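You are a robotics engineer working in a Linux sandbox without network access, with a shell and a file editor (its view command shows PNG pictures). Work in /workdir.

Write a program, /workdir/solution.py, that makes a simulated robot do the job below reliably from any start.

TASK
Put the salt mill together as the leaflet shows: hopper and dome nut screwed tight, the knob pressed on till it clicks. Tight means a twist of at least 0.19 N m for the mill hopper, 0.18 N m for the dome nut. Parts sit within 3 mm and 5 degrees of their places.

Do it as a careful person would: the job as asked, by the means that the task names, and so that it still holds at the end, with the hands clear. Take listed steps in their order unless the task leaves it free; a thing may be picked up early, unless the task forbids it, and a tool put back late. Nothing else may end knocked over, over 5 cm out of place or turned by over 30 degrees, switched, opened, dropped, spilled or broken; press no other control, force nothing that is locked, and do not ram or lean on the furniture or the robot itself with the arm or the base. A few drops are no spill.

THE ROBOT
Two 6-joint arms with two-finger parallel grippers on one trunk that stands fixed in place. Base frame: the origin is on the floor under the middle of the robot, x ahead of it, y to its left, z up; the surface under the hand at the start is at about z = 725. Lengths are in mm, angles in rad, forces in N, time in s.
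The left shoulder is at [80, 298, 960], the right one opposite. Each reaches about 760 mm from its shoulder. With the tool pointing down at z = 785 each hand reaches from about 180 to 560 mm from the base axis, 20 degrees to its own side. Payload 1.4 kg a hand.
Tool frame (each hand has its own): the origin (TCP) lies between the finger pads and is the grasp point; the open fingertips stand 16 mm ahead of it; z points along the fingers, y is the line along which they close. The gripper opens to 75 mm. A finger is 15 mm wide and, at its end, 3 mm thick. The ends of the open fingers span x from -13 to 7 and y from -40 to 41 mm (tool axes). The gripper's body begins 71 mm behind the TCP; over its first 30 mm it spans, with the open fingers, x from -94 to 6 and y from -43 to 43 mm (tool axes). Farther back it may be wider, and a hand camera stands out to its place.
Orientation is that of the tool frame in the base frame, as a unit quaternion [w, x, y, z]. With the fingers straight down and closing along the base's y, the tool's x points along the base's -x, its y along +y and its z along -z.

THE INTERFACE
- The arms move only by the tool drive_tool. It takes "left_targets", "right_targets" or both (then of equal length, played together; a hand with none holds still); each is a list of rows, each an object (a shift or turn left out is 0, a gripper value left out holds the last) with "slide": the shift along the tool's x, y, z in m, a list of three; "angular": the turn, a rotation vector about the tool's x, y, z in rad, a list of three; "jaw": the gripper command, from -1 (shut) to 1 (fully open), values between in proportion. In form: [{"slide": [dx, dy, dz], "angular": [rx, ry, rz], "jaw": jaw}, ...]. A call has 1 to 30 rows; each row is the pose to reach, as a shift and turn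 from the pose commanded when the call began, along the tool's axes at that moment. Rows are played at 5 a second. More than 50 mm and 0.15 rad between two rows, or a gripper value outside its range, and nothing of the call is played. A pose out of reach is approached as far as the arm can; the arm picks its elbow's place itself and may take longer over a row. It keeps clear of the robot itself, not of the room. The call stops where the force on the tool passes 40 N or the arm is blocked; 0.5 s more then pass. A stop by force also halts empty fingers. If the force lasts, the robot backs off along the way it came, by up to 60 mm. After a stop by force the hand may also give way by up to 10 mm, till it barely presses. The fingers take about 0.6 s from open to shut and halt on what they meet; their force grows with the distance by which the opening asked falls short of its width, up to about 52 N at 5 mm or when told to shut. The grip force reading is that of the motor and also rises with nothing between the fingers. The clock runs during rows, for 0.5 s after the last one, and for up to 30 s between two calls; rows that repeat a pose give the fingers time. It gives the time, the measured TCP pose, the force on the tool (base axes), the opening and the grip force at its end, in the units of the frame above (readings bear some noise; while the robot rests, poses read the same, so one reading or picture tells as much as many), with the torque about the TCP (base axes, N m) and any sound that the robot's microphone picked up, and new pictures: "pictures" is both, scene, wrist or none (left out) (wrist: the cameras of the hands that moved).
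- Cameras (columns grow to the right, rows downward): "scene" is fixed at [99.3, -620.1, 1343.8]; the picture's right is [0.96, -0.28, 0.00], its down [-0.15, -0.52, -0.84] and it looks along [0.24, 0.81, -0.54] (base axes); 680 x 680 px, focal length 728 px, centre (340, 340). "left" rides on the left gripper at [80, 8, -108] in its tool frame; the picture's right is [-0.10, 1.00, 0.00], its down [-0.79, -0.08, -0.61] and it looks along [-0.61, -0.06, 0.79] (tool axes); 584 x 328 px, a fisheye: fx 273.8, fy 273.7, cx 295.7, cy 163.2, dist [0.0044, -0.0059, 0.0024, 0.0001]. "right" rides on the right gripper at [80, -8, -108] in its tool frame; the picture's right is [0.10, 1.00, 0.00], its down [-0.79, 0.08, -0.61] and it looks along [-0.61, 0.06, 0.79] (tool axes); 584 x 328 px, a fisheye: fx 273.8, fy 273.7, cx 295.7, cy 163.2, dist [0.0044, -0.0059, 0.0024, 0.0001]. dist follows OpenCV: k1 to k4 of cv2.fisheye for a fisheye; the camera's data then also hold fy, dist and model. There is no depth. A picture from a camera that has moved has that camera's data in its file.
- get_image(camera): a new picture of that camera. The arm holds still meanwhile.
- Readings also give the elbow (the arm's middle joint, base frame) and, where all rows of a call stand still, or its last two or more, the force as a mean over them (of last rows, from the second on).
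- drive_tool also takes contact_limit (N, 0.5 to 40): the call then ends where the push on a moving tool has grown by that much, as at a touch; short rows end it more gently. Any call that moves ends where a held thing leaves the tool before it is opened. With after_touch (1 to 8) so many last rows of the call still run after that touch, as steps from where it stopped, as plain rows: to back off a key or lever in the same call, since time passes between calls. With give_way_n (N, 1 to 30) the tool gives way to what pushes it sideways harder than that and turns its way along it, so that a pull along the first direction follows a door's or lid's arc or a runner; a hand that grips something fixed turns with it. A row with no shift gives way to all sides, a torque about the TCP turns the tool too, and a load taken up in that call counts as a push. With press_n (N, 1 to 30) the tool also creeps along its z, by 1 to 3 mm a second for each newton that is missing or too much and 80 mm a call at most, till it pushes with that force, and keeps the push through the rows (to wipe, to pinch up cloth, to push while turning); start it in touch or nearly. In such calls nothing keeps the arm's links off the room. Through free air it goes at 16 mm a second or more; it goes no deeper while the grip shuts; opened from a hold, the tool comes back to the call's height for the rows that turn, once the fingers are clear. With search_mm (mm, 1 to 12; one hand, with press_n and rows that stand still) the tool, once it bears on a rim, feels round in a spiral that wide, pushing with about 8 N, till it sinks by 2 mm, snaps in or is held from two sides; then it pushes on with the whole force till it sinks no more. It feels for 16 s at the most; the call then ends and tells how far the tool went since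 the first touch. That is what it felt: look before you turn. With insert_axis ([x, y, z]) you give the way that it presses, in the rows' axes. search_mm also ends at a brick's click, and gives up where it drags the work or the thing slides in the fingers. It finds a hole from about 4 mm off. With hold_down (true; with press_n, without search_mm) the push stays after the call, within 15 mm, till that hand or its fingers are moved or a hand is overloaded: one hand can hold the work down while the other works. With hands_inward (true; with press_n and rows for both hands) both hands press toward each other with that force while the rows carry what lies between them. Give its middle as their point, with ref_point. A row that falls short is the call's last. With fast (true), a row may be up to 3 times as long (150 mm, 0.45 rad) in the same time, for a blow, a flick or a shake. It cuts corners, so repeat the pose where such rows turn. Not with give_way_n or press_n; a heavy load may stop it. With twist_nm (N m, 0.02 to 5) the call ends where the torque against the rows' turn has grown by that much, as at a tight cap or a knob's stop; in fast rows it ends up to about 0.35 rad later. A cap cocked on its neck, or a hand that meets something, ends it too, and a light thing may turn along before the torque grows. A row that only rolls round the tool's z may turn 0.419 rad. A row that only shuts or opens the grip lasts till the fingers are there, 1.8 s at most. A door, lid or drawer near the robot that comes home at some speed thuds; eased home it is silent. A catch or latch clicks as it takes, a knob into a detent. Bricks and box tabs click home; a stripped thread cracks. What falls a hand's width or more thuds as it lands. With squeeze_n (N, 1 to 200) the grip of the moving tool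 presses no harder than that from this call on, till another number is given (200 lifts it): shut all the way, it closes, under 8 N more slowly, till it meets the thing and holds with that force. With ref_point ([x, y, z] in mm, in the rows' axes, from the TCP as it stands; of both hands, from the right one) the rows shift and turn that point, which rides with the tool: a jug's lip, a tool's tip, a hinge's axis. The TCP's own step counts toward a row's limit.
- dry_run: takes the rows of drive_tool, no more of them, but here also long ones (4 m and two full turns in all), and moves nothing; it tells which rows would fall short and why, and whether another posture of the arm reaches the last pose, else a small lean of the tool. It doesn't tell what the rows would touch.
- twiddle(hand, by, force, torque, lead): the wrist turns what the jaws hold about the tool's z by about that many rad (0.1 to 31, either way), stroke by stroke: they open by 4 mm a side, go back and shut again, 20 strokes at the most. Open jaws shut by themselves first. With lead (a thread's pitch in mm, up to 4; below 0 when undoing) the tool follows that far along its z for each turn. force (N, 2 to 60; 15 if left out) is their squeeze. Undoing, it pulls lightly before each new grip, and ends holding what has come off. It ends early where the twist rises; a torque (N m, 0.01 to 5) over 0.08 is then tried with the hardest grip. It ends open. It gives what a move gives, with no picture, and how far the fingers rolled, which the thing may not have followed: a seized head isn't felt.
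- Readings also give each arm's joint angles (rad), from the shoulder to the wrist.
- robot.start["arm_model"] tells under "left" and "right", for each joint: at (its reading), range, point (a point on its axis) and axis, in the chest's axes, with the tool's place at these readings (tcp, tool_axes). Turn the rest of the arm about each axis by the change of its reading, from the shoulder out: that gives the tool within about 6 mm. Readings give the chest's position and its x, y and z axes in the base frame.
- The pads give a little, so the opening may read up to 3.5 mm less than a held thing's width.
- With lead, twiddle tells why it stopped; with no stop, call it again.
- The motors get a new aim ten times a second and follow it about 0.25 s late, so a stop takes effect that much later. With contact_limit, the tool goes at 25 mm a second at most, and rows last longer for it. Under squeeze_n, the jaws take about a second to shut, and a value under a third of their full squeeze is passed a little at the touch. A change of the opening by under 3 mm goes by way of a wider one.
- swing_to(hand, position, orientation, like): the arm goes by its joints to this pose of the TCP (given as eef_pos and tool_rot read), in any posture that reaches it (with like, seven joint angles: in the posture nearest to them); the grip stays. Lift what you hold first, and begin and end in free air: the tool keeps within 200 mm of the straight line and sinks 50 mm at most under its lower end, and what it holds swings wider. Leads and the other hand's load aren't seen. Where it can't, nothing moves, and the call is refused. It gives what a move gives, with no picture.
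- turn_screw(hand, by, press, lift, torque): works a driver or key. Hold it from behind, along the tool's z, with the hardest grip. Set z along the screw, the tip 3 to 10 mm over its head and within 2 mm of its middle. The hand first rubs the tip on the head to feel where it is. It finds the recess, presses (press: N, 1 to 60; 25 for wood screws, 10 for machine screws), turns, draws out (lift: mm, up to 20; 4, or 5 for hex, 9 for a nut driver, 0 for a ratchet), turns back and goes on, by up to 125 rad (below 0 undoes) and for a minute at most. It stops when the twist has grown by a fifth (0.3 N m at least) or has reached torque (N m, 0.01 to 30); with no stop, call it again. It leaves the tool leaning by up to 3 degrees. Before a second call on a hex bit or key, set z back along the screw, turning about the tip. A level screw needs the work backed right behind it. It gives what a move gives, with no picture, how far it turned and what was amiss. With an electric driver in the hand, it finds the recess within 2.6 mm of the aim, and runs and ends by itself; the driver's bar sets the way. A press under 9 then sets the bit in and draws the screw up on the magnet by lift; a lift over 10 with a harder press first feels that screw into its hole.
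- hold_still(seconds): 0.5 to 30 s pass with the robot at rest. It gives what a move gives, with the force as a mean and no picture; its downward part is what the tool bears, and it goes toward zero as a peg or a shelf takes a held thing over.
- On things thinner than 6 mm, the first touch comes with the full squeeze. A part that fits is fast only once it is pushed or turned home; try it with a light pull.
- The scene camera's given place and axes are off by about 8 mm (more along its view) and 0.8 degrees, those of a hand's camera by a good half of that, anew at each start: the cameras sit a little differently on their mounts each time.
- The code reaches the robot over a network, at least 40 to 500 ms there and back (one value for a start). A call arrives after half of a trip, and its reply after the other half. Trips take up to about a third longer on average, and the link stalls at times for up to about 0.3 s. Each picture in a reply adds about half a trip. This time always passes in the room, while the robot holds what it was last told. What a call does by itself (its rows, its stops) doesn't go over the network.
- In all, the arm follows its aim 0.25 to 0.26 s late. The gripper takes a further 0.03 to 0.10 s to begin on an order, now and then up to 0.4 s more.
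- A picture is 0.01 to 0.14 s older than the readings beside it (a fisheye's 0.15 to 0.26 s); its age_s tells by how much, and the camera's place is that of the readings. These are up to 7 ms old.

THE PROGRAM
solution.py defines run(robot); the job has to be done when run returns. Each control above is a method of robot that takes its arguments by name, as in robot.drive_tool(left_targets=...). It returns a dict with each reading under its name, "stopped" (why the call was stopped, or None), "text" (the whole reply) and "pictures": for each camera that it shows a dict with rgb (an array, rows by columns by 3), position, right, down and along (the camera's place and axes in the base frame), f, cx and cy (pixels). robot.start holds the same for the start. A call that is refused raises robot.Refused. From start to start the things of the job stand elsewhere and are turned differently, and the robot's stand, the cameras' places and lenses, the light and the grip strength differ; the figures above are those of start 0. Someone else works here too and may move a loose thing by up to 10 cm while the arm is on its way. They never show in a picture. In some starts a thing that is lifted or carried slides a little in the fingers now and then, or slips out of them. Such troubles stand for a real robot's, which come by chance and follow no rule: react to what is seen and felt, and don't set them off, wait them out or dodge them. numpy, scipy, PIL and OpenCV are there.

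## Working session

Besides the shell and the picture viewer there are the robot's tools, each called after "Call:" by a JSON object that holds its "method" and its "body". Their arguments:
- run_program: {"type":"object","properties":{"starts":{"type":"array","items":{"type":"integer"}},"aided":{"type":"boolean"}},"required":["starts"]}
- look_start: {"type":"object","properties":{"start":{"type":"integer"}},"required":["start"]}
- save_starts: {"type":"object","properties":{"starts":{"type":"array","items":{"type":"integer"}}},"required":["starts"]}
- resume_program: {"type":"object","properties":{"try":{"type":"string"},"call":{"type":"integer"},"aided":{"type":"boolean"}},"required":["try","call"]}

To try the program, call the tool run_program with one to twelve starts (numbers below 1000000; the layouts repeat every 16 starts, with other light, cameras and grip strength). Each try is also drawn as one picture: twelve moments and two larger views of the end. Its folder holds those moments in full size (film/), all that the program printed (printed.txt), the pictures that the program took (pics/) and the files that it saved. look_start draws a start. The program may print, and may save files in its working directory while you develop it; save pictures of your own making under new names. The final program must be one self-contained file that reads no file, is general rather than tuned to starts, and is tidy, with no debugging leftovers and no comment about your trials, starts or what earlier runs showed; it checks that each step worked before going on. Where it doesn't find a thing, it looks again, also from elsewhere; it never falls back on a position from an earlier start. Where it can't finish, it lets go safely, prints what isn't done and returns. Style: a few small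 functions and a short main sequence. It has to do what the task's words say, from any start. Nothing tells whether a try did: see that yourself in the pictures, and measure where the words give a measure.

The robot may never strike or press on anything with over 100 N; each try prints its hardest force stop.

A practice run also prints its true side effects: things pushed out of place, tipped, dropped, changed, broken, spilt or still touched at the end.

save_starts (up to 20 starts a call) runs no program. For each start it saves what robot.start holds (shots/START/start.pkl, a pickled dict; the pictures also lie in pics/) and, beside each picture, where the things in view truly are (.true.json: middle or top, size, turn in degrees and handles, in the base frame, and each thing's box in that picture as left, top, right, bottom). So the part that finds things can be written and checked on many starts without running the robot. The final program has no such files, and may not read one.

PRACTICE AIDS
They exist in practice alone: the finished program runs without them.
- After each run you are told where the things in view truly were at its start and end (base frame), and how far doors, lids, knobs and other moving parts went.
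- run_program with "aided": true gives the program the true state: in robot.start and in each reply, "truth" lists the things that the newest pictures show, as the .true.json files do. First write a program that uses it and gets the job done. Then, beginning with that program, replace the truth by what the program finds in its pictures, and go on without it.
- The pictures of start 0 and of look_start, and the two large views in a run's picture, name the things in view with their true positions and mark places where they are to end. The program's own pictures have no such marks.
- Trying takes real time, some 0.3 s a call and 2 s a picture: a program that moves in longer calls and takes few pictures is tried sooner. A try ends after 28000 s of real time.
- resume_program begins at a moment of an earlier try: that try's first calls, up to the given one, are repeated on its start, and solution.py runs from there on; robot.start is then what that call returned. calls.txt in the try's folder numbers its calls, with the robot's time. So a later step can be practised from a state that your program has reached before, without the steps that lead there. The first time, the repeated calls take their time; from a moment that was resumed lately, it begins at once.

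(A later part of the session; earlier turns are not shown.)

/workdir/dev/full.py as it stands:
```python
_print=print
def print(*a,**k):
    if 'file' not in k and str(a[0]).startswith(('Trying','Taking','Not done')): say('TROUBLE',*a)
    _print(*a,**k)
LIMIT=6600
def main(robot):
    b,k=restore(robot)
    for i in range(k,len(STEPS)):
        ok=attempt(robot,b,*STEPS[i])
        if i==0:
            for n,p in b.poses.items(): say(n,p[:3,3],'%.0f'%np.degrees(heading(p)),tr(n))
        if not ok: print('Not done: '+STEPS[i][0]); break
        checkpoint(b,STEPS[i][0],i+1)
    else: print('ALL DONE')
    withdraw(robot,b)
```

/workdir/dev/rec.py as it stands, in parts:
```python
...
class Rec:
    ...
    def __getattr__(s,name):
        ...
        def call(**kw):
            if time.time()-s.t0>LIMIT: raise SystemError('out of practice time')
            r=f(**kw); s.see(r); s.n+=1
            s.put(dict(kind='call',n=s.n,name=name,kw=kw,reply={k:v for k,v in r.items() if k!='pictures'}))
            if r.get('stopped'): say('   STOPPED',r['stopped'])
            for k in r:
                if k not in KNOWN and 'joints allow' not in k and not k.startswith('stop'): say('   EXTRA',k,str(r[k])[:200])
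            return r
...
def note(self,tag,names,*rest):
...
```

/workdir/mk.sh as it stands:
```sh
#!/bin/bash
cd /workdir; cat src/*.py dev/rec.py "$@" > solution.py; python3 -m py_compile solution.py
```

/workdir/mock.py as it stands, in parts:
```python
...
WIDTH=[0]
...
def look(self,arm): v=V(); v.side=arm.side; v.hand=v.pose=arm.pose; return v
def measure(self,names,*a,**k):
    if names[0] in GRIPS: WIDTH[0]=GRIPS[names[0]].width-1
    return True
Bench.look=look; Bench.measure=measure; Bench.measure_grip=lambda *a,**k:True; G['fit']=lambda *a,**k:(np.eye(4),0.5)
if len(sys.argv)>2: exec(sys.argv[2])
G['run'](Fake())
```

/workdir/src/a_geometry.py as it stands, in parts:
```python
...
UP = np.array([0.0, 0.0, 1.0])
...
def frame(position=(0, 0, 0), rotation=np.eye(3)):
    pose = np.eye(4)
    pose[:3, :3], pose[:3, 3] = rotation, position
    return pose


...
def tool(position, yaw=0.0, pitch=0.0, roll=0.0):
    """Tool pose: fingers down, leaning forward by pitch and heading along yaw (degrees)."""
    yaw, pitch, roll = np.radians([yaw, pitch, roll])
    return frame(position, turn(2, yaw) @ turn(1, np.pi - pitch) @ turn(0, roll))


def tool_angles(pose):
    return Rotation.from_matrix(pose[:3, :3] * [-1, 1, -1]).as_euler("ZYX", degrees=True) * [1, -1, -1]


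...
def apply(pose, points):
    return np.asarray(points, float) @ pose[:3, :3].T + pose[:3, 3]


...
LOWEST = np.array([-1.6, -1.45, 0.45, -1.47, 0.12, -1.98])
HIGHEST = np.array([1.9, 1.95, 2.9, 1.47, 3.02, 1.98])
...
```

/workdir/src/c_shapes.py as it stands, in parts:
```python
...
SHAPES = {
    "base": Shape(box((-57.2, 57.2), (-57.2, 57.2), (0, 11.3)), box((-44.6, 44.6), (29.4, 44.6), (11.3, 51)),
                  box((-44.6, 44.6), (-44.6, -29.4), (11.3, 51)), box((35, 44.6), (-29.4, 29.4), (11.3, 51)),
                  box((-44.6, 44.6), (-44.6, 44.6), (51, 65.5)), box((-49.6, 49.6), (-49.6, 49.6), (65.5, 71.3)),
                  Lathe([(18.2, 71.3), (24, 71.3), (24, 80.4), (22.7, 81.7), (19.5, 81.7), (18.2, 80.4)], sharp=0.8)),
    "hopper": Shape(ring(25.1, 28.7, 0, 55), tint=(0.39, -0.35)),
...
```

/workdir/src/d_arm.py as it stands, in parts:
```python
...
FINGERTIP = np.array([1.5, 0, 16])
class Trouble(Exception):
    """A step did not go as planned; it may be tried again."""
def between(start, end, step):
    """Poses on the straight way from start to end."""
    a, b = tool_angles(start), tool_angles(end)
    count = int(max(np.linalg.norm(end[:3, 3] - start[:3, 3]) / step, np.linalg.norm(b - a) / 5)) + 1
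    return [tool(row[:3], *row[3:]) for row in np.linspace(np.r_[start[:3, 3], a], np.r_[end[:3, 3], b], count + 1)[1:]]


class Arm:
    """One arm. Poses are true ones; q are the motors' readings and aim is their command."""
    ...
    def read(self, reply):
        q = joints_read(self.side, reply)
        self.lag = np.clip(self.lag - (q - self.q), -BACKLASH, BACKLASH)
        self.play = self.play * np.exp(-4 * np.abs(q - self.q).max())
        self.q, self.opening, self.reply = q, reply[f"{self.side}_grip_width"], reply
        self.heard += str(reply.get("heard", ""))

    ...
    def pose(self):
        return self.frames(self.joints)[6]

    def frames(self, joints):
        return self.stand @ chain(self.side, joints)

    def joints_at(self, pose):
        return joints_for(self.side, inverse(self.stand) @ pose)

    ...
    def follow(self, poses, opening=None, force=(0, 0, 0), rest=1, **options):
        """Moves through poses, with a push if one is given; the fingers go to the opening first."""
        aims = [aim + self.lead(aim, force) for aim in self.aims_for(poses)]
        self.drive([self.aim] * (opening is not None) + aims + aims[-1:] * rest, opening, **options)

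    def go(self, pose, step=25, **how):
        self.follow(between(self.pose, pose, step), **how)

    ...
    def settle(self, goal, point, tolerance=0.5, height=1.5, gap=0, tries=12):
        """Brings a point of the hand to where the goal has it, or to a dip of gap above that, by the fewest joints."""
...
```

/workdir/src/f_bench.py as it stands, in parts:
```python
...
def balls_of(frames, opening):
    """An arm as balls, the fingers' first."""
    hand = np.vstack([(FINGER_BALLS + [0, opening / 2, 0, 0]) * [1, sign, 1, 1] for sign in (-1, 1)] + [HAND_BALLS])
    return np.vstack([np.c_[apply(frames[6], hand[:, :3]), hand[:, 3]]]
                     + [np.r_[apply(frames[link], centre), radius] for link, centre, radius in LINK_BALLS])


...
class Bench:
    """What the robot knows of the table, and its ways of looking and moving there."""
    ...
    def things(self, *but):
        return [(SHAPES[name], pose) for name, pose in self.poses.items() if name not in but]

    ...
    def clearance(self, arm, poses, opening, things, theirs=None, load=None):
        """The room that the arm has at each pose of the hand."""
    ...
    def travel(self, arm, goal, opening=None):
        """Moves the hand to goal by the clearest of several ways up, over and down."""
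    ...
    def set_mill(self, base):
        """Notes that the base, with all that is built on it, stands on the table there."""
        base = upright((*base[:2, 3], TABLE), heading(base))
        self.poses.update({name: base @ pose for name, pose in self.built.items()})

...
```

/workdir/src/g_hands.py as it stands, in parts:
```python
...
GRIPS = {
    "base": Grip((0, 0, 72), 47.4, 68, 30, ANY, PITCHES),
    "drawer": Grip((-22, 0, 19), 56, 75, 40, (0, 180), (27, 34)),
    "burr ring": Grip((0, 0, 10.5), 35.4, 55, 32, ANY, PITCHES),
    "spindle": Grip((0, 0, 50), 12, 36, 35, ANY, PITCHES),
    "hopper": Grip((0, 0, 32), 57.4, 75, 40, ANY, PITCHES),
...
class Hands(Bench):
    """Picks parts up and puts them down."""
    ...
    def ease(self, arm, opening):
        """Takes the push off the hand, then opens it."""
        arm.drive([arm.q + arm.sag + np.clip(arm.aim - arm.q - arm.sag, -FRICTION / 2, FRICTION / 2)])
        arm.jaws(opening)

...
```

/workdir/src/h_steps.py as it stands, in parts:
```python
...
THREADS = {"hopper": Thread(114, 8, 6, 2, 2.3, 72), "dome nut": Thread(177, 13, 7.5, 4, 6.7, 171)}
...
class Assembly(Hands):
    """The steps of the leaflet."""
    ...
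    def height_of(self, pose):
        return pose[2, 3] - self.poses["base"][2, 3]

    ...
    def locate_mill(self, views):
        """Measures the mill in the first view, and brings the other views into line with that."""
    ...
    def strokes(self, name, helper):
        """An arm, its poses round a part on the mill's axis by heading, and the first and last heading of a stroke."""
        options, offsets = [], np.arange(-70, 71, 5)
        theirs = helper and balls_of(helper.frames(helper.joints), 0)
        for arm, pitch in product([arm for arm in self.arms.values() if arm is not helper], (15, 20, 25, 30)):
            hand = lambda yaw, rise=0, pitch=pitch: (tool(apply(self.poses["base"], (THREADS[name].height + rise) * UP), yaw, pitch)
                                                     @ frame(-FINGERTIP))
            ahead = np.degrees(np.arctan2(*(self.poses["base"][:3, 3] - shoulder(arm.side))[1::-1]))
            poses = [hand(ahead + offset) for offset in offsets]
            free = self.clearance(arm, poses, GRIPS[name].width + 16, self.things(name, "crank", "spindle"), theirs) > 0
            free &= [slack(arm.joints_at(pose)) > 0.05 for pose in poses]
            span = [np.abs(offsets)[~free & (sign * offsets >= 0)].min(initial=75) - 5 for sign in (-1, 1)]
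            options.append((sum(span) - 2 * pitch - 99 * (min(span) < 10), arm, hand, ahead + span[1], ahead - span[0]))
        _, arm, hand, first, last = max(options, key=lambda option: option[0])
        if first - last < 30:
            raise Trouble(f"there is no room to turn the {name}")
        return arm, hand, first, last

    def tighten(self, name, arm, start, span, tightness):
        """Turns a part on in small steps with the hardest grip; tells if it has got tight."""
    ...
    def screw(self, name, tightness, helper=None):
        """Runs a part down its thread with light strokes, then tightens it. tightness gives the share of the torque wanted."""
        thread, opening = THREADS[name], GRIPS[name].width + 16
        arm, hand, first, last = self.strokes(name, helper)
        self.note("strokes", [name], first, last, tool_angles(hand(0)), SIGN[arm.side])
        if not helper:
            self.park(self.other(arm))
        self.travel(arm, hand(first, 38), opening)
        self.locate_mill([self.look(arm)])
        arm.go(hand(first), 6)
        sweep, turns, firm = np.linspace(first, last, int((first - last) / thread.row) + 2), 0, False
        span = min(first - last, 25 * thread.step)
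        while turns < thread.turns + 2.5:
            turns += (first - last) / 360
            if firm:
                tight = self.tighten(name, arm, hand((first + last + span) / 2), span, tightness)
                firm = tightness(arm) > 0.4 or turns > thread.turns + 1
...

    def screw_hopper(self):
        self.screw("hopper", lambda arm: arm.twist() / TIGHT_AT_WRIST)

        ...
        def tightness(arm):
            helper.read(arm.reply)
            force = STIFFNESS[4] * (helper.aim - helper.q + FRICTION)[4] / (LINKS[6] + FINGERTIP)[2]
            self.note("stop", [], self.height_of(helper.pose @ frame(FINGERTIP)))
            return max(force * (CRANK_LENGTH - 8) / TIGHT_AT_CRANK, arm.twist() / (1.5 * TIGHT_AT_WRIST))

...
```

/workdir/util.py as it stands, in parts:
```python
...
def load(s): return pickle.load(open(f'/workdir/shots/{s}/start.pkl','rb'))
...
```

```bash
cd /workdir && cat core.py; sed -n 260,272p src/h_steps.py; ls runs | tail -30; ls runs/010_start3 | head -30
```

```text
from util import *
import time,sys,glob
exec(''.join(open(f).read() for f in sorted(glob.glob('/workdir/src/[a-y]_*.py'))))
np.set_printoptions(precision=2,suppress=True,linewidth=200)
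def draw(v,pts_list,z,box=None,col=(0,255,0),gamma=1.0):
    u0,v0,u1,v1=box or (0,0,584,328)
    im=cv2.warpAffine(v.rgb,np.array([[z,0,-z*u0],[0,z,-z*v0]],float),(int(z*(u1-u0)),int(z*(v1-v0))),flags=cv2.INTER_CUBIC)
    if gamma!=1: im=(255*(im/255)**gamma).astype(np.uint8)
    for P in pts_list:
        for p in (v.pixels(np.asarray(P,float))-[u0,v0])*z: cv2.circle(im,tuple(int(round(x*16)) for x in p),10,col,-1,cv2.LINE_AA,4)
    return im
def side_view(v,c,w,z0,z1,s=5,gamma=0.8):
    "rectify onto the vertical plane through c that faces the camera; grid in mm"
    d=unit(np.r_[c[:2]-v.pose[:2,3],0]); r=np.cross(d,UP)
    a,b=np.meshgrid(np.arange(-w*s,w*s)/s,z1-np.arange((z1-z0)*s)/s)
    P=np.r_[c[:2],0]+a[...,None]*r+b[...,None]*UP; uv=v.pixels(P).astype(np.float32)
    return (255*(cv2.remap(v.rgb,uv[...,0],uv[...,1],cv2.INTER_CUBIC)/255)**gamma).astype(np.uint8)
def top_view(v,c,w,s=5,yaw=0,gamma=0.8):
    a,b=np.meshgrid(np.arange(-w*s,w*s)/s,np.arange(-w*s,w*s)/s)
    P=apply(upright(c,yaw),np.stack([-b,-a,0*a],-1)); uv=v.pixels(P).astype(np.float32)
    return (255*(cv2.remap(v.rgb,uv[...,0],uv[...,1],cv2.INTER_CUBIC)/255)**gamma).astype(np.uint8)
def plane_view(v,o,ea,eb,a0,a1,b0,b1,s,gamma=0.8,tick=10,lines=False):
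    a,b=np.meshgrid(a0+np.arange(int((a1-a0)*s))/s,b1-np.arange(int((b1-b0)*s))/s)
    uv=v.pixels(np.asarray(o,float)+a[...,None]*np.asarray(ea)+b[...,None]*np.asarray(eb)).astype(np.float32)
    im=(255*(cv2.remap(v.rgb,uv[...,0],uv[...,1],cv2.INTER_CUBIC)/255)**gamma).astype(np.uint8)
    A=range(int(np.ceil(a0/tick))*tick,int(a1)+1,tick); B=range(int(np.ceil(b0/tick))*tick,int(b1)+1,tick)
    for x in A:
        for y in B: cv2.circle(im,(int(round((x-a0)*s)),int(round((b1-y)*s))),1,(0,255,0),-1)
        if x%(2*tick)==0: cv2.putText(im,str(x),(int((x-a0)*s)-8,12),0,0.38,(0,0,255))
    for y in B:
        if y%(2*tick)==0: cv2.putText(im,str(y),(2,int((b1-y)*s)+4),0,0.38,(0,0,255))
    return im
NAMES={'base':'salt mill base','drawer':'mill drawer','burr ring':'burr ring','spindle':'mill spindle','spindle rest':'spindle rest','hopper':'mill hopper','lid':'hopper lid','collar':'thrust collar','crank':'mill crank','dome nut':'dome nut','knob':'crank knob'}
def true_poses(T):
    out={}
    for n,k in NAMES.items():
        if k not in T: continue
        t=T[k]; yaw=np.radians(t['yaw']+(90 if n in('base','drawer') else 0))
        out[n]=upright([*t['centre'][:2],t['foot_top_z'][0]],yaw)@frame({'drawer':(12.5,0,0),'crank':(-32.5,0,0)}.get(n,(0,0,0)))
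    return out
def crop(v,shape,pose,others=(),n=200,gamma=0.8):
    P,px,_=outline([(shape,pose)],v,list(others))
    if not len(P): return np.zeros((n,n,3),np.uint8)
    c=(px.max(0)+px.min(0))/2; r=(px.max(0)-px.min(0)).max()/2*1.2+4
    return cv2.resize(draw(v,[P],n/2/r,(c[0]-r,c[1]-r,c[0]+r,c[1]+r),gamma=gamma),(n,n))
def log(run): return pickle.load(open(f'/workdir/runs/{run}/log.pkl','rb'))
def all_truth(D,upto=None):
    T={}
    for r in [D['start']]+[c[2] for c in D['calls'][:upto]]:
        for t in r.get('truth') or []: T[t['name']]=t
    return T
def views_of(D,tags):
    return [View(n['side'],D['calls'][n['call']-1][2]['pictures'][n['side']],n['opening'],n.get('lag',-np.sign(n['aim']-n['q'])*BACKLASH),np.eye(4)) for n in D['notes'] if n['tag'] in tags]
def entries(run):
    out=[]; f=open(f'/workdir/runs/{run}/log.pkl','rb')
    while True:
        try: out.append(pickle.load(f))
        except EOFError: return out
def fat(d):
    v=View.__new__(View); v.__dict__.update(d); v.tones=cv2.GaussianBlur(np.sqrt(v.rgb.astype(np.float32)+10),(0,0),0.6); v.free=v.free_of_hand(); return v
def show_fit(e,k=0,z=1.2,box=None,gamma=0.7,only=None):
    v=fat(e['views'][k]); th=[(SHAPES[n],e['motion']@p) for n,p in e['poses'].items()]
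    oth=[(SHAPES[n],p) for n,p in e['all'].items() if n not in e['poses']]
    P,px,_=outline(th,v,oth)
    if box=='auto' and len(P):
        c=(px.max(0)+px.min(0))/2; r=(px.max(0)-px.min(0)).max()/2*1.25+6; z0=z; z=z0/2/r
        return cv2.resize(draw(v,[P],z,(c[0]-r,c[1]-r,c[0]+r,c[1]+r),gamma=gamma),(z0,z0))
    if box=='auto': return np.zeros((z,z,3),np.uint8)
    return draw(v,[P],z,box,gamma=gamma)
def fits(run,tag=None): return [e for e in entries(run) if e['kind']=='fit' and tag in(None,e['tag'])]
def pics_of(run):
    "views rebuilt from a run's pictures"
    E=[e for e in entries(run) if e['kind']=='call']; out=[]; op={'left':75,'right':75}
    files=[f for f in sorted(glob.glob(f'/workdir/runs/{run}/pics/*.json')) if 'true' not in f and '/000_' not in f]
    for e in E:
        for s in op: op[s]=e['reply'].get(s+'_grip_width',op[s])
        if e['name']=='get_image':
            f=files[len(out)]; p=json.load(open(f)); p=p.get('camera',p) if isinstance(p.get('camera'),dict) else p; p['rgb']=np.ascontiguousarray(cv2.imread(f[:-4]+'png')[...,::-1])
            out.append((e['n'],e['kw']['camera'],p,op[e['kw']['camera']]))
    return out
def fake_arm(side):
    a=Arm.__new__(Arm); a.side=side; a.stand=np.eye(4); a.errors=USUAL_ERRORS; a.play=np.zeros(6); a.lag=np.zeros(6); a.held=None; a.sag=np.zeros(6); a.friction=FRICTION; a.opening=75; a.q=joints_for(side,mirrored(side,300,350,1020,0,10,0)); return a
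def fake_bench():
    b=Assembly.__new__(Assembly); b.arms={s:fake_arm(s) for s in SIGN}; b.poses={}; b.room=[(TRUNK,np.eye(4))]; b.built=['base']; b.note=lambda *a:None; return b
def survey_of(run):
    views=[View(s,p,op,np.zeros(6),np.eye(4)) for n,s,p,op in pics_of(run)[:22]]
    b=fake_bench(); b.find_base(views); b.origin=b.poses['base'][:2,3]
    return b,views
def load_ck(run,n):
    d=pickle.load(open(f'/workdir/runs/{run}/ck_{n}.pkl','rb')); b=fake_bench(); b.__dict__.update(d['bench']); b.sight=Sight.__new__(Sight); b.sight.__dict__.update(d['sight'])
    b.room=[(TRUNK,np.eye(4)),(SURROUNDINGS,frame((*b.origin,TABLE)))]
    for s,x in d['arms'].items(): b.arms[s].__dict__.update(x)
    return b
def qof(r,side): return joints_read(side,r)
def joint_log(run,aim0=None):
    "per call: n, side, aims (rows), q before, q after"
    aim=dict(aim0 or {}); q={}; out=[]
    for e in entries(run):
        if e['kind']!='call' or 'left_eef_pos' not in e['reply']: continue
        r=e['reply']; new={s:qof(r,s) for s in SIGN}
        if e['name']=='swing_to':
            s=e['kw']['hand']; aim[s]=joints_for(s,frame(e['kw']['position'],Rotation.from_quat(np.roll(e['kw']['orientation'],-1)).as_matrix()))
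        for s in SIGN:
            if e['name']=='drive_tool' and s+'_targets' in e['kw'] and s in aim:
                P=chain(s,aim[s])[6]; A=[joints_for(s,P@frame(np.array(w['slide'])*1000,rot(w['angular']))) for w in e['kw'][s+'_targets']]
                out.append(dict(n=e['n'],side=s,aim0=aim[s],aims=np.array(A),q0=q.get(s),q=new[s],t=r['time_s'],e=e)); aim[s]=A[-1]
        q=new
    return out
def edge_score(shape,sets,reach=2):
    "mean edge strength at the outline, slightly smoothed along the normal"
    tot=n=0
    for pose,views,others in sets:
        for v in views:
            P,px,nr=outline([(shape,pose)],v,others)
            if len(P):
                s=edge_strength(v,px,nr,reach); m=s.shape[1]//2
                tot+=(s[:,m]*0.5+(s[:,m-1]+s[:,m+1])*0.25-0.5*(s[:,0]+s[:,-1])).sum(); n+=len(P)
    return tot/max(n,1)
def tune(make,par,sets,spread,rounds=2,steps=(-2,-1.3,-.8,-.4,0,.4,.8,1.3,2),only=None):
    for r in range(rounds):
        sh=make(**par); qs=[]
        for s in sets:
            m,q=fit([(sh,s[0])],s[1],spread,s[2],s[0][:3,3]); s[0]=m@s[0]; qs.append(q)
        print('round',r,'q',np.round(qs,2),'z',np.round([s[0][2,3] for s in sets],1))
        for k in only or par:
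            sc=np.array([edge_score(make(**{**par,k:par[k]+d}),sets) for d in steps]); i=sc.argmax(); d=steps[i]
            if 0<i<len(steps)-1:
                c=np.polyfit(steps[i-1:i+2],sc[i-1:i+2],2); d=-c[1]/2/c[0]
            par[k]=round(par[k]+d,2); print(' %s=%.1f(%.0f)'%(k,par[k],1e3*(sc.max()-np.median(sc))),end='')
        print(); steps=tuple(x*0.6 for x in steps)
    return par
                break

    def leave(self, arm, eyes):
        """Lets go of a part on the mill and makes sure that it sits there."""
        name = self.let_go(arm, 25)
        self.poses[name] = upright(self.place(name, FITS[name].seat), heading(self.poses[name]))
        views = [self.look(eye) for eye in eyes]
        self.locate_mill(views)
        seen = self.measure([name], views, 1, 3, 0.05)
        self.note("height", [name], self.height_of(self.poses[name]))
        if seen and self.height_of(self.poses[name]) > FITS[name].seat + 3.5:
            raise Trouble(f"the {name} does not sit")
        self.built[name] = upright(FITS[name].seat * UP, heading(self.on_base(self.poses[name])))
002_start10
003_start0
004_start0
004_start3
005_start0
005_start3
006_start0
007_start0
008_start0
009_start0
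009_start6
009_start9
010_start0
010_start1
010_start2
010_start3
011_start3
012_start3
013_start3
014_start3
015_start3
015_start5
016_start3
016_start5
017_start3
018_start3
019_start3
020_start3
calls.txt
ck_51.key
ck_51.pkl
film
film.png
log.pkl
pics
printed.txt
solution.py
```

View /workdir/start0/pics/000_scene.png

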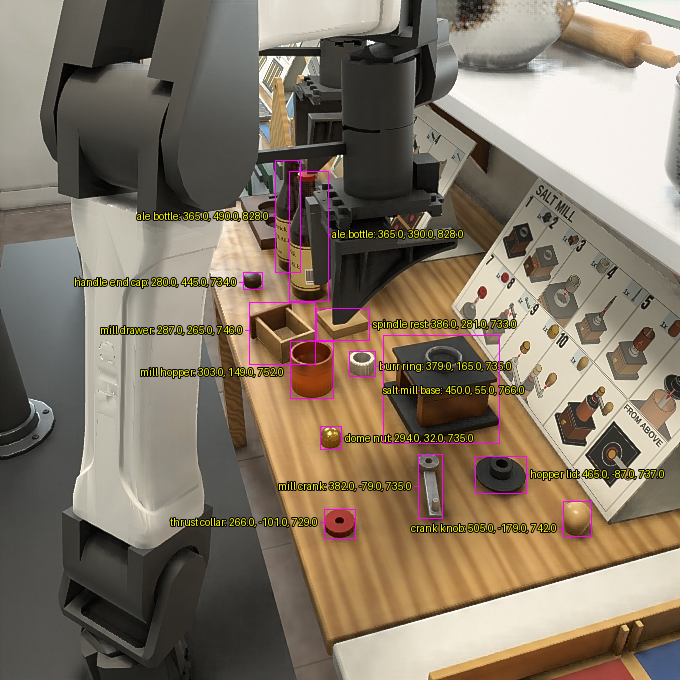

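```bash
cd /workdir && python3 - <<'E'
import pickle
for r,n in (('010_start3',51),):
    d=pickle.load(open(f'runs/{r}/ck_{n}.pkl','rb')); print(d['step'], d['bench'].keys(), d['bench']['built'])
import glob
print(glob.glob('runs/*/ck_*.pkl'))
E
cat > /tmp/p1.py <<'E'
_r=G['restore']
def rs(robot):
    b,k=_r(robot); b.built={'base':np.eye(4)}; return b,1
G['restore']=rs
E
time python3 mock.py runs/010_start3/ck_51 "$(cat /tmp/p1.py)"; cat /tmp/mock/trace.txt | tr -s ' ' | sed 's/true([^)]*)//g; s/\.0\b//g' | cut -c1-170 | grep -v 'stroke \|torque\|stop ' | head -120
```

```text
1 dict_keys(['poses', 'origin', 'built']) ['base']
['runs/014_start3/ck_423.pkl', 'runs/014_start3/ck_390.pkl', 'runs/011_start3/ck_110.pkl', 'runs/011_start3/ck_201.pkl', 'runs/011_start3/ck_345.pkl', 'runs/011_start3/ck_93.pkl', 'runs/011_start3/ck_276.pkl', 'runs/011_start3/ck_83.pkl', 'runs/018_start3/ck_680.pkl', 'runs/018_start3/ck_689.pkl', 'runs/018_start3/ck_646.pkl', 'runs/020_start3/ck_925.pkl', 'runs/020_start3/ck_977.pkl', 'runs/020_start3/ck_985.pkl', 'runs/013_start3/ck_300.pkl', 'runs/013_start3/ck_365.pkl', 'runs/012_start3/ck_354.pkl', 'runs/010_start2/ck_51.pkl', 'runs/010_start3/ck_51.pkl', 'runs/017_start3/ck_478.pkl', 'runs/017_start3/ck_580.pkl', 'runs/017_start3/ck_626.pkl', 'runs/010_start1/ck_51.pkl']
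Trying to screw the hopper tight: the hopper does not get tight
n View(self.side, self.robot.get_image(camera=self.side)["pictures"][self.side], self.opening, self.lag, self.stand)
                           ^^^^^^^^^^^^^^^^^^^^
  File "solution.py", line 1738, in __getattr__
    f=getattr(s.robot,name)
AttributeError: 'Fake' object has no attribute 'get_image'

[186 463s] END real 10 cpu 11
[51 144s] restored /workdir/runs/010_start3/ck_51.key 2.5
[61 170s] rear ['drawer'] [-55, -3, 8.4] 
[62 174s] rear ['drawer'] [-28.7, -0.2, 6] 
[63 177s] rear ['drawer'] [-1.9, 0.3, 10.5] 
[67 181s] CHECKPOINT put the drawer in call 67 real 1 cpu 2
[68 186s] drawer drawer 1 q0.50 d [0. 0. 0.] r [0. 0. 0.] at [453.1 -4.6 736.5] -1 sup [0] 
[72 194s] pushed ['drawer'] [-7.6, -0, 1] 
[74 198s] drawer drawer 1 q0.50 d [0. 0. 0.] r [0. 0. 0.] at [488.3 -5.4 736.5] -1 sup [0] 
[75 198s] CHECKPOINT push the drawer home call 75 real 2 cpu 3
[84 216s] slid ['base'] [-27.2, 19, -0] 0.115 768.6 
[85 219s] slid ['base'] [0.7, -0, -0] 0.109 763.6 
[90 227s] CHECKPOINT draw the base within reach call 90 real 2 cpu 3
[97 248s] offer ['burr ring'] [[-29.8, 26.9, 0.1], [13.1, 50, 0.1]] -1 
[97 248s] watcher [] [0, 0, 0] 0.5 0
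[99 251s] watcher [] [0, 0, 0] 0.5 0
[99 251s] over ['burr ring'] 82 [0, 0, 0] [0.6, -0.5, 2.9] 
[100 252s] dipped ['burr ring', 'spindle'] [-1.6, 1.3, -5.9]  
[101 254s] lowered ['burr ring'] -2.9 [0.134, 0.017] 
[101 254s] watcher [] [0, 0, 0] 0.5 0
[104 258s] watcher [] [0, 0, 0] 0.5 0
[104 258s] height ['burr ring'] 72 
[105 258s] CHECKPOINT put the burr ring in call 105 real 5 cpu 6
[113 283s] offer ['spindle'] [[-29.8, 20.3, -0], [13.1, 50, 0.1]] -1 
[113 283s] watcher [] [0, 0, 0] 0.5 0
[115 286s] watcher [] [0, 0, 0] 0.5 0
[115 286s] over ['spindle'] 82 [0, 0, 0] [0.7, -0.7, 3.2] 
[116 287s] dipped ['spindle', 'spindle'] [-1.4, 1, -5.6]  
[117 288s] watcher [] [0, 0, 0] 0.5 0
[117 288s] over ['spindle'] 72 [0, 0, 0] [0.7, -0.4, 3.2] 
[118 290s] dipped ['spindle', 'spindle'] [-1.6, 1.3, -5.4]  
[119 291s] lowered ['spindle'] -2.9 [0.17, -0] 
[119 291s] watcher [] [0, 0, 0] 0.5 0
[122 295s] watcher [] [0, 0, 0] 0.5 0
[122 295s] height ['spindle'] 62 
[123 295s] CHECKPOINT put the spindle in call 123 real 7 cpu 8
[131 321s] offer ['hopper'] [[-30.1, 27.1, 0.2], [13, 32, 0.1]] -1 
[131 321s] watcher [] [0, 0, 0] 0.5 0
[133 328s] watcher [] [0, 0, 0] 0.5 0
[133 328s] over ['hopper'] 82.5 [0, 0, 0] [0.6, -0.6, 3.1] 
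[134 329s] dipped ['hopper', 'spindle'] [-1.5, 1.1, -5.6]  
[135 330s] lowered ['hopper'] -2.9 [0.051, -0.007] 
[135 330s] watcher [] [0, 0, 0] 0.5 0
[138 334s] watcher [] [0, 0, 0] 0.5 0
[138 334s] height ['hopper'] 78 
[139 334s] CHECKPOINT put the hopper on call 139 real 8 cpu 9
[139 334s] strokes ['hopper'] 34.1 -105.9 [0, 15, -0] -1 
[180 452s] TROUBLE Trying to screw the hopper tight: the hopper does not get tight
[186 463s] Traceback (most recent call last):
 File "solution.py", line 1785, in run
 try: main(REC)
 ~~~~^^^^^
 File "solution.py", line 1796, in main
 ok=attempt(robot,b,*STEPS[i])
 File "solution.py", line 1699, in attempt
 job.search()
 ~~~~~~~~~~^^
 File "solution.py", line 975, in search
 views = [self.sight.locate(view) for view in self.pictures_from(CLOSER_LOOKS, self.origin)]
 ~~~~~~~~~~~~~~~~~~^^^^^^^^^^^^^^^^^^^^^^^^^^^
 File "solution.py", line 926, in pictures_from
 views.append(arm.picture())
 ~~~~~~~~~~~^^
 File "solution.py", line 751, in picture
 return View(self.side, self.robot.get_image(camera=self.side)["pictures"][self.side], self.opening, self.lag, self.stand)
 ^^^^^^^^^^^^^^^^^^^^
 File "solution.py", line 1738, in __getattr__
 f=getattr(s.robot,name)
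AttributeError: 'Fake' object has no attribute 'get_image'

[186 463s] END real 10 cpu 11
real	0m11.130s
user	0m10.992s
sys	0m0.224s
```

```bash
cd /workdir && cat > /tmp/p2.py <<'E'
_r=G['restore']
def rs(robot):
    b,k=_r(robot); b.built={'base':np.eye(4)}; return b,1
G['restore']=rs
CNT=[0]
def tw(self):
    CNT[0]+=1
    return 0.1 if CNT[0]%90<80 else 0.9
Arm.twist=tw
_rd=Arm.read
def rd(self,reply):
    _rd(self,reply)
    if self.held=='knob' and self.pose[2,3]<915: self.heard+='snap'
Arm.read=rd
_lm=Assembly.screw
def sc(self,name,*a):
    r=_lm(self,name,*a); return r
_st=Assembly.strokes
def st(self,name,helper):
    global measure
    WIDTH[0]=GRIPS[name].width-1
    return _st(self,name,helper)
Assembly.strokes=st
def search(self): self.set_mill(self.poses['base'])
Bench.search=search
E
time python3 mock.py runs/010_start3/ck_51 "$(cat /tmp/p2.py)"; cat /tmp/mock/trace.txt | tr -s ' ' | sed 's/true([^)]*)//g; s/\.0\b//g' | cut -c1-170 | grep -v 'stroke \|torque\|stop \|watcher' | tail -n +36
```

```text
Trying to screw the hopper tight: the hopper does not get tight
Trying to screw the hopper tight: the hopper does not get tight
Trying to screw the hopper tight: the hopper does not get tight
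Trying to screw the hopper tight: the hopper does not get tight
Not done: screw the hopper tight
[314 815s] END real 14 cpu 15
[225 571s] TROUBLE Trying to screw the hopper tight: the hopper does not get tight
[230 578s] strokes ['hopper'] 34.1 -105.9 [0, 15, -0] -1 
[271 693s] TROUBLE Trying to screw the hopper tight: the hopper does not get tight
[273 695s] strokes ['hopper'] 34.1 -105.9 [0, 15, -0] -1 
[313 808s] TROUBLE Trying to screw the hopper tight: the hopper does not get tight
[313 808s] TROUBLE Not done: screw the hopper tight
[314 815s] END real 14 cpu 15
real	0m15.054s
user	0m15.137s
sys	0m0.112s
```

```bash
cd /workdir && sed -i 's/return 0.1 if CNT\[0\]%90<80 else 0.9/return 0.2 if CNT[0]%10<8 else 0.9/' /tmp/p2.py && time python3 mock.py runs/010_start3/ck_51 "$(cat /tmp/p2.py)"; cat /tmp/mock/trace.txt | tr -s ' ' | sed 's/true([^)]*)//g; s/\.0\b//g' | cut -c1-170 | grep -v 'stroke \|torque\|stop \|watcher' | tail -n +32
```

```text
Trying to screw the hopper tight: the hopper does not get tight
Trying to screw the hopper tight: the hopper does not get tight
Trying to screw the hopper tight: the hopper does not get tight
Trying to screw the hopper tight: the hopper does not get tight
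Not done: screw the hopper tight
[322 791s] END real 11 cpu 12
[139 334s] CHECKPOINT put the hopper on call 139 real 6 cpu 7
[139 334s] strokes ['hopper'] 34.1 -105.9 [0, 15, -0] -1 
[182 446s] TROUBLE Trying to screw the hopper tight: the hopper does not get tight
[187 453s] strokes ['hopper'] 34.1 -105.9 [0, 15, -0] -1 
[229 560s] TROUBLE Trying to screw the hopper tight: the hopper does not get tight
[234 566s] strokes ['hopper'] 34.1 -105.9 [0, 15, -0] -1 
[277 675s] TROUBLE Trying to screw the hopper tight: the hopper does not get tight
[279 677s] strokes ['hopper'] 34.1 -105.9 [0, 15, -0] -1 
[321 784s] TROUBLE Trying to screw the hopper tight: the hopper does not get tight
[321 784s] TROUBLE Not done: screw the hopper tight
[322 791s] END real 11 cpu 12
real	0m11.726s
user	0m11.807s
sys	0m0.114s
```

```bash
cd /workdir && cat /tmp/mock/trace.txt | tr -s ' ' | sed 's/true([^)]*)//g; s/\.0\b//g' | cut -c1-170 | grep -v 'watcher' | sed -n 33,60p
```

```text
[139 334s] strokes ['hopper'] 34.1 -105.9 [0, 15, -0] -1 
[143 353s] stroke ['hopper', 'spindle', 'crank'] 0.389 46.4 0.526 [-1.5, 0.3, -3.6]   
[145 364s] stroke ['hopper', 'spindle', 'crank'] 0.8 46.4 0.526 [-1.5, 0.3, -3.6]   
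[147 375s] stroke ['hopper', 'spindle', 'crank'] 1.2 46.4 0.526 [-1.5, 0.3, -3.6]   
[149 386s] stroke ['hopper', 'spindle', 'crank'] 1.6 46.4 0.526 [-1.5, 0.3, -3.6]   
[151 397s] stroke ['hopper', 'spindle', 'crank'] 1.9 46.4 0.526 [-1.5, 0.3, -3.6]   
[153 408s] stroke ['hopper', 'spindle', 'crank'] 2.3 46.4 0.526 [-1.5, 0.3, -3.6]   
[182 446s] TROUBLE Trying to screw the hopper tight: the hopper does not get tight
[187 453s] strokes ['hopper'] 34.1 -105.9 [0, 15, -0] -1 
[190 466s] stroke ['hopper', 'spindle', 'crank'] 0.389 46.4 0.526 [-1.5, 0.2, -3.6]   
[192 477s] stroke ['hopper', 'spindle', 'crank'] 0.8 46.4 0.526 [-1.5, 0.2, -3.6]   
[194 488s] stroke ['hopper', 'spindle', 'crank'] 1.2 46.4 0.526 [-1.5, 0.2, -3.6]   
[196 499s] stroke ['hopper', 'spindle', 'crank'] 1.6 46.4 0.526 [-1.5, 0.2, -3.6]   
[198 510s] stroke ['hopper', 'spindle', 'crank'] 1.9 46.4 2.4 [-1.5, 0.2, -3.6]   
[200 521s] stroke ['hopper', 'spindle', 'crank'] 2.3 46.4 2.4 [-1.5, 0.2, -3.6]   
[229 560s] TROUBLE Trying to screw the hopper tight: the hopper does not get tight
[234 566s] strokes ['hopper'] 34.1 -105.9 [0, 15, -0] -1 
[238 581s] stroke ['hopper', 'spindle', 'crank'] 0.389 46.4 0.526 [-1.5, 0.3, -3.5]   
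[240 592s] stroke ['hopper', 'spindle', 'crank'] 0.8 46.4 2.4 [-1.5, 0.3, -3.5]   
[242 603s] stroke ['hopper', 'spindle', 'crank'] 1.2 46.4 2.4 [-1.5, 0.3, -3.5]   
[244 614s] stroke ['hopper', 'spindle', 'crank'] 1.6 46.4 0.526 [-1.5, 0.3, -3.5]   
[246 625s] stroke ['hopper', 'spindle', 'crank'] 1.9 46.4 0.526 [-1.5, 0.3, -3.5]   
[248 637s] stroke ['hopper', 'spindle', 'crank'] 2.3 46.4 0.526 [-1.5, 0.3, -3.5]   
[277 675s] TROUBLE Trying to screw the hopper tight: the hopper does not get tight
[279 677s] strokes ['hopper'] 34.1 -105.9 [0, 15, -0] -1 
[282 691s] stroke ['hopper', 'spindle', 'crank'] 0.389 46.4 0.526 [-1.5, 0.2, -3.7]   
[284 702s] stroke ['hopper', 'spindle', 'crank'] 0.8 46.4 0.526 [-1.5, 0.2, -3.7]   
[286 713s] stroke ['hopper', 'spindle', 'crank'] 1.2 46.4 0.526 [-1.5, 0.2, -3.7]   
```

```bash
cd /workdir && python3 - <<'E'
s=open('mock.py').read()
s=s.replace("""    if names[0] in GRIPS: WIDTH[0]=GRIPS[names[0]].width-1
    return True""","""    return True
def widen(f):
    def g(self,name,*a,**k): WIDTH[0]=GRIPS[name].width-1; return f(self,name,*a,**k)
    return g
Hands.pick=widen(Hands.pick); Assembly.strokes=widen(Assembly.strokes)""")
open('mock.py','w').write(s)
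E
time python3 mock.py runs/010_start3/ck_51 "$(cat /tmp/p2.py)"; cat /tmp/mock/trace.txt | tr -s ' ' | sed 's/true([^)]*)//g; s/\.0\b//g' | cut -c1-170 | grep -v 'stroke \|torque\|stop \|watcher' | tail -n +32
```

```text
Trying to screw the dome nut tight: no free way
ALL DONE
[300 746s] END real 18 cpu 19
[139 334s] CHECKPOINT put the hopper on call 139 real 6 cpu 7
[139 334s] strokes ['hopper'] 34.1 -105.9 [0, 15, -0] -1 
[160 418s] CHECKPOINT screw the hopper tight call 160 real 8 cpu 8
[167 442s] offer ['lid'] [[-29.8, 20.1, 0], [96.9, 50, -0.1]] -1 
[169 445s] over ['lid'] 183 [0, 0, 0] [0.2, -0.2, 3] 
[170 447s] dipped ['lid', 'spindle'] [-0.5, 0.4, -5.9]  
[172 449s] over ['lid'] 171 [0, 0, 0] [0.3, -0.2, 3.1] 
[173 451s] dipped ['lid', 'spindle'] [-0.6, 0.5, -5.9]  
[175 453s] over ['lid'] 150 [0, 0, 0] [0.3, -0.3, 3] 
[176 455s] dipped ['lid', 'spindle'] [-0.9, 0.7, -5.7]  
[179 459s] over ['lid'] 127 [0, 0, 0] [0.6, -0.5, 3.1] 
[180 460s] dipped ['lid', 'spindle'] [-0.9, 0.7, -5.7]  
[181 462s] lowered ['lid'] -3.1 [0.189, -0.08] 
[184 466s] height ['lid'] 121 
[185 466s] CHECKPOINT put the lid on call 185 real 9 cpu 10
[194 497s] offer ['collar'] [[44.8, 34, 0], [-92.1, 50, -0.1]] 1 
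[196 499s] over ['collar'] 183 [0, 0, 0] [0.2, 0.1, 2.9] 
[197 501s] dipped ['collar', 'spindle'] [-0.5, -0.5, -6.1]  
[198 502s] over ['collar'] 171 [0, 0, 0] [-0, 0, 3.1] 
[199 503s] dipped ['collar', 'spindle'] [-0.8, -0.7, -5.9]  
[200 505s] lowered ['collar'] 1 [-0.002, -0.148] 
[201 507s] lowered ['collar'] -3.1 [0.04, -0.16] 
[204 511s] height ['collar'] 150 
[205 511s] CHECKPOINT put the collar on call 205 real 11 cpu 11
[213 538s] offer ['crank'] [[57.1, 27.1, 0.1], [7.1, 50.1, 0.1]] 1 
[215 541s] over ['crank'] 183 [0, 0, 0] [0.4, 0.3, 3.3] 
[216 543s] dipped ['crank', 'spindle'] [-0.3, -0.3, -5.5]  
[218 545s] over ['crank'] 171 [0, 0, 0] [0.2, 0.2, 3.2] 
[219 547s] dipped ['crank', 'spindle'] [-0.6, -0.5, -5.7]  
[220 549s] lowered ['crank'] -2.4 [0.37, 0.184] 
[223 553s] height ['crank'] 159 
[224 553s] CHECKPOINT put the crank on call 224 real 12 cpu 13
[232 579s] offer ['dome nut'] [[-29.8, 20.2, 0.1], [97, 50, -0.1]] -1 
[234 582s] over ['dome nut'] 182.7 [0, 0, 0] [0.3, -0.1, 3.1] 
[235 583s] dipped ['dome nut', 'spindle'] [-0.4, 0.5, -5.6]  
[236 585s] lowered ['dome nut'] -3.4 [-0.049, 0.09] 
[239 589s] height ['dome nut'] 177 
[240 589s] CHECKPOINT put the dome nut on call 240 real 14 cpu 15
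[245 602s] strokes ['dome nut'] 34.1 -105.9 [0, 20, -0] -1 
[245 602s] TROUBLE Trying to screw the dome nut tight: no free way
[257 620s] strokes ['dome nut'] 34.1 -105.9 [0, 20, -0] -1 
[278 690s] CHECKPOINT screw the dome nut tight call 278 real 15 cpu 16
[286 717s] offer ['knob'] [[30.1, 20.1, 0], [-107, 50, 0]] 1 
[288 720s] over ['knob'] 177 [0, 0, 0] [0, 0, 3.3] 
[289 722s] dipped ['knob', 'spindle'] [-0.8, -0.6, -5.4]  
[290 724s] lowered ['knob'] -2.7 [0.28, 0.089] 
[290 724s] press ['knob', 'crank', 'lid'] 4 161.3   
[291 725s] swung ['knob', 'crank', 'spindle', 'lid'] -0.079    
[295 730s] CHECKPOINT press the knob on call 295 real 17 cpu 18
[296 730s] CHECKPOINT point the crank as the leaflet shows call 296 real 17 cpu 18
[298 741s] drawer drawer 1 q0.50 d [0. 0. 0.] r [0. 0. 0.] at [450.7 12.6 736.5] 0 sup [0] 
[299 741s] CHECKPOINT see that the drawer has stayed home call 299 real 18 cpu 18
[300 746s] END real 18 cpu 19
real	0m18.475s
user	0m18.579s
sys	0m0.088s
```

```bash
cd /workdir && cat /tmp/p2.py > /tmp/p3.py && cat >> /tmp/p3.py <<'E'
_tv=Bench.travel
def tv(self,arm,goal,opening=None):
    try: return _tv(self,arm,goal,opening)
    except Trouble:
        other=self.other(arm); theirs=balls_of(other.frames(other.joints),other.opening)
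        print('goal',goal[:3,3],tool_angles(goal),arm.side,'start',arm.pose[:3,3])
        print(self.clearance(arm,[goal,arm.pose],42,self.things(),theirs),self.clearance(arm,[goal,arm.pose],42,self.things()),self.clearance(arm,[goal,arm.pose],42,[],theirs))
        raise
Bench.travel=tv
E
python3 mock.py runs/010_start3/ck_51 "$(cat /tmp/p3.py)"
```

```text
goal [453.   10.3 955.5] [34.1 20.  -0. ] left start [ 300.   350.1 1020.1]
[-6.4 71.4] [-6.4 71.4] [21.  71.4]
Trying to screw the dome nut tight: no free way
ALL DONE
[300 746s] END real 20 cpu 21
```

```bash
cd /workdir && cat /tmp/p2.py > /tmp/p3.py && cat >> /tmp/p3.py <<'E'
_tv=Bench.travel
def tv(self,arm,goal,opening=None):
    try: return _tv(self,arm,goal,opening)
    except Trouble:
        for n,p in self.poses.items(): print(n,p[:3,3],self.clearance(arm,[goal],42,[(SHAPES[n],p)]))
        raise
Bench.travel=tv
E
python3 mock.py runs/010_start3/ck_51 "$(cat /tmp/p3.py)"
```

```text
spindle rest [440.3 214.  725. ] [48.2]
knob [ 315.3 -196.5  725.5] [48.2]
drawer [450.7  12.6 736.5] [48.2]
base [456.3  12.6 725. ] [48.2]
burr ring [456.3  12.6 797. ] [48.2]
spindle [456.3  12.6 787. ] [6.4]
hopper [456.3  12.6 797. ] [48.2]
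lid [456.3  12.6 846. ] [43.2]
collar [456.3  12.6 875. ] [28.6]
crank [456.3  12.6 884. ] [18.6]
dome nut [456.3  12.6 902. ] [-6.4]
Trying to screw the dome nut tight: no free way
ALL DONE
[300 746s] END real 19 cpu 19
```

```bash
cd /workdir && cat /tmp/p2.py > /tmp/p3.py && cat >> /tmp/p3.py <<'E'
_tv=Bench.travel
def tv(self,arm,goal,opening=None):
    if 'dome nut' in self.built and 'knob' not in self.built and 950<goal[2,3]<960:
        q=arm.joints_at(goal); print(np.round(q,2).tolist(), goal[:3,3], arm.frames(np.clip(q, LOWEST - 0.1, HIGHEST + 0.1))[6][:3,3], self.clearance(arm,[goal],42,self.things()))
    return _tv(self,arm,goal,opening)
Bench.travel=tv
E
python3 mock.py runs/010_start3/ck_51 "$(cat /tmp/p3.py)"
```

```text
[0.65, 1.1, 0.24, 1.7, 1.89, 1.23] [453.   10.3 955.5] [465.7   1.  930.3] [-6.4]
Trying to screw the dome nut tight: no free way
[0.65, 1.1, 0.24, 1.7, 1.89, 1.23] [453.   10.3 955.5] [465.7   1.  930.3] [-6.4]
ALL DONE
[300 746s] END real 21 cpu 21
```

```bash
cd /workdir && python3 - <<'E'
s=open('src/h_steps.py').read()
old=s[s.index("        self.travel(arm, hand(first, 38), opening)\n"):s.index("    def screw_hopper(self):")]
new='''        middle, span = (first + last) / 2, min(first - last, 25 * thread.step)
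        arc = lambda start, end, step, rise: [hand(yaw, rise) for yaw in np.linspace(start, end, int(abs(end - start) / step) + 2)[1:]]
        self.travel(arm, hand(middle, 38), opening)
        self.locate_mill([self.look(arm)])
        arm.go(hand(middle), 6)
        turns, firm, tight = 0, False, False
        while not tight and turns < thread.turns + 2.5:
            turns += (first - last) / 360
            arm.follow(arc(tool_angles(arm.pose)[0], middle + span / 2 if firm else first, 7.5, 1), opening, rest=0)
            if firm:
                tight = self.tighten(name, arm, hand(middle + span / 2), span, tightness)
                firm = tightness(arm) > 0.4 or turns > thread.turns + 1
                self.ease(arm, opening)
                continue
            arm.settle(hand(first), FINGERTIP, 2.5, 3, tries=2)
            try:
                arm.follow(arc(first, last, thread.row, 0), 0, -UP, 0, squeeze_n=thread.squeeze, twist_nm=0.2)
                firm = turns > thread.turns or (helper and tightness(arm) > 0.45)
            except Trouble:
                firm = True
            self.note("stroke", [name, "spindle", "crank"], turns, arm.opening, tightness(arm), (arm.pose - hand(last))[:3, 3])
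        arm.follow(arc(tool_angles(arm.pose)[0], middle, 7.5, 1) + between(hand(middle), hand(middle, 38), 10), opening)
        if not tight:
            raise Trouble(f"the {name} does not get tight")
        self.check_screwed(name, arm)

    def check_screwed(self, name, arm):
        """Makes sure that a tight part has gone all the way down."""
        self.built[name] = frame(THREADS[name].seat * UP)
        views = [self.look(arm)]
        self.locate_mill(views)
        if self.measure([name], views, 0.6, 2, 0.01) and self.height_of(self.poses[name]) > THREADS[name].seat + 4:
            raise Trouble(f"the {name} is stuck above its seat")

'''
s=s.replace(old,new)
s=s.replace('''            hand = lambda yaw, rise=0, pitch=pitch: (tool(apply(self.poses["base"], (THREADS[name].height + rise) * UP), yaw, pitch)
                                                     @ frame(-FINGERTIP))''','''            hand = lambda yaw, rise=0, pitch=pitch: (tool(apply(self.poses["base"], (THREADS[name].height + rise) * UP), yaw, pitch + rise / 5)
                                                     @ frame(-FINGERTIP))''')
open('src/h_steps.py','w').write(s)
E
./mk.sh dev/full.py && python3 mock.py runs/010_start3/ck_51 "$(cat /tmp/p3.py)"; grep -n 'strokes\|CHECK' /tmp/mock/trace.txt | tail -12
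```

```text
[0.62, 0.58, 1.22, 0.87, 1.55, -0.0] [451.4  16.2 954.9] [451.4  16.2 954.9] [22.9]
ALL DONE
[289 733s] END real 21 cpu 22
45:[139 334s] CHECKPOINT put the hopper on call 139 real 7 cpu 8
46:[139 334s]    strokes ['hopper'] 34.1 -105.9 [0.0, 15.0, -0.0] -1 true([354.0, 215.0] y5.0 t0 z725.0)
54:[161 421s] CHECKPOINT screw the hopper tight call 161 real 8 cpu 9
73:[185 466s] CHECKPOINT put the lid on call 185 real 10 cpu 11
87:[205 512s] CHECKPOINT put the collar on call 205 real 12 cpu 13
100:[224 553s] CHECKPOINT put the crank on call 224 real 15 cpu 16
110:[240 590s] CHECKPOINT put the dome nut on call 240 real 17 cpu 18
111:[245 603s]    strokes ['dome nut'] 34.1 -105.9 [0.0, 20.0, -0.0] -1 true([304.0, 60.0] y-65.0 t0 z725.0)
137:[267 677s] CHECKPOINT screw the dome nut tight call 267 real 18 cpu 19
146:[284 717s] CHECKPOINT press the knob on call 284 real 20 cpu 21
147:[285 717s] CHECKPOINT point the crank as the leaflet shows call 285 real 20 cpu 21
149:[288 728s] CHECKPOINT see that the drawer has stayed home call 288 real 21 cpu 21
```

```bash
cd /workdir && python3 - <<'E'
s=open('dev/rec.py').read()
s=s.replace("if time.time()-s.t0>LIMIT: raise","if time.time()>UNTIL: raise")
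open('dev/rec.py','w').write(s)
open('mk.sh','w').write('''#!/bin/bash
# usage: mk.sh dev/X.py minutes
cd /workdir; cat src/*.py dev/rec.py "$1" > solution.py; echo "UNTIL=$(( $(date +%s) + 60*${2:-60} ))" >> solution.py; python3 -m py_compile solution.py
''')
E
sed -i '/^LIMIT/d' dev/full.py; ./mk.sh dev/full.py 75; tail -3 solution.py
```

```text
    else: print('ALL DONE')
    withdraw(robot,b)
UNTIL=1797908994
```

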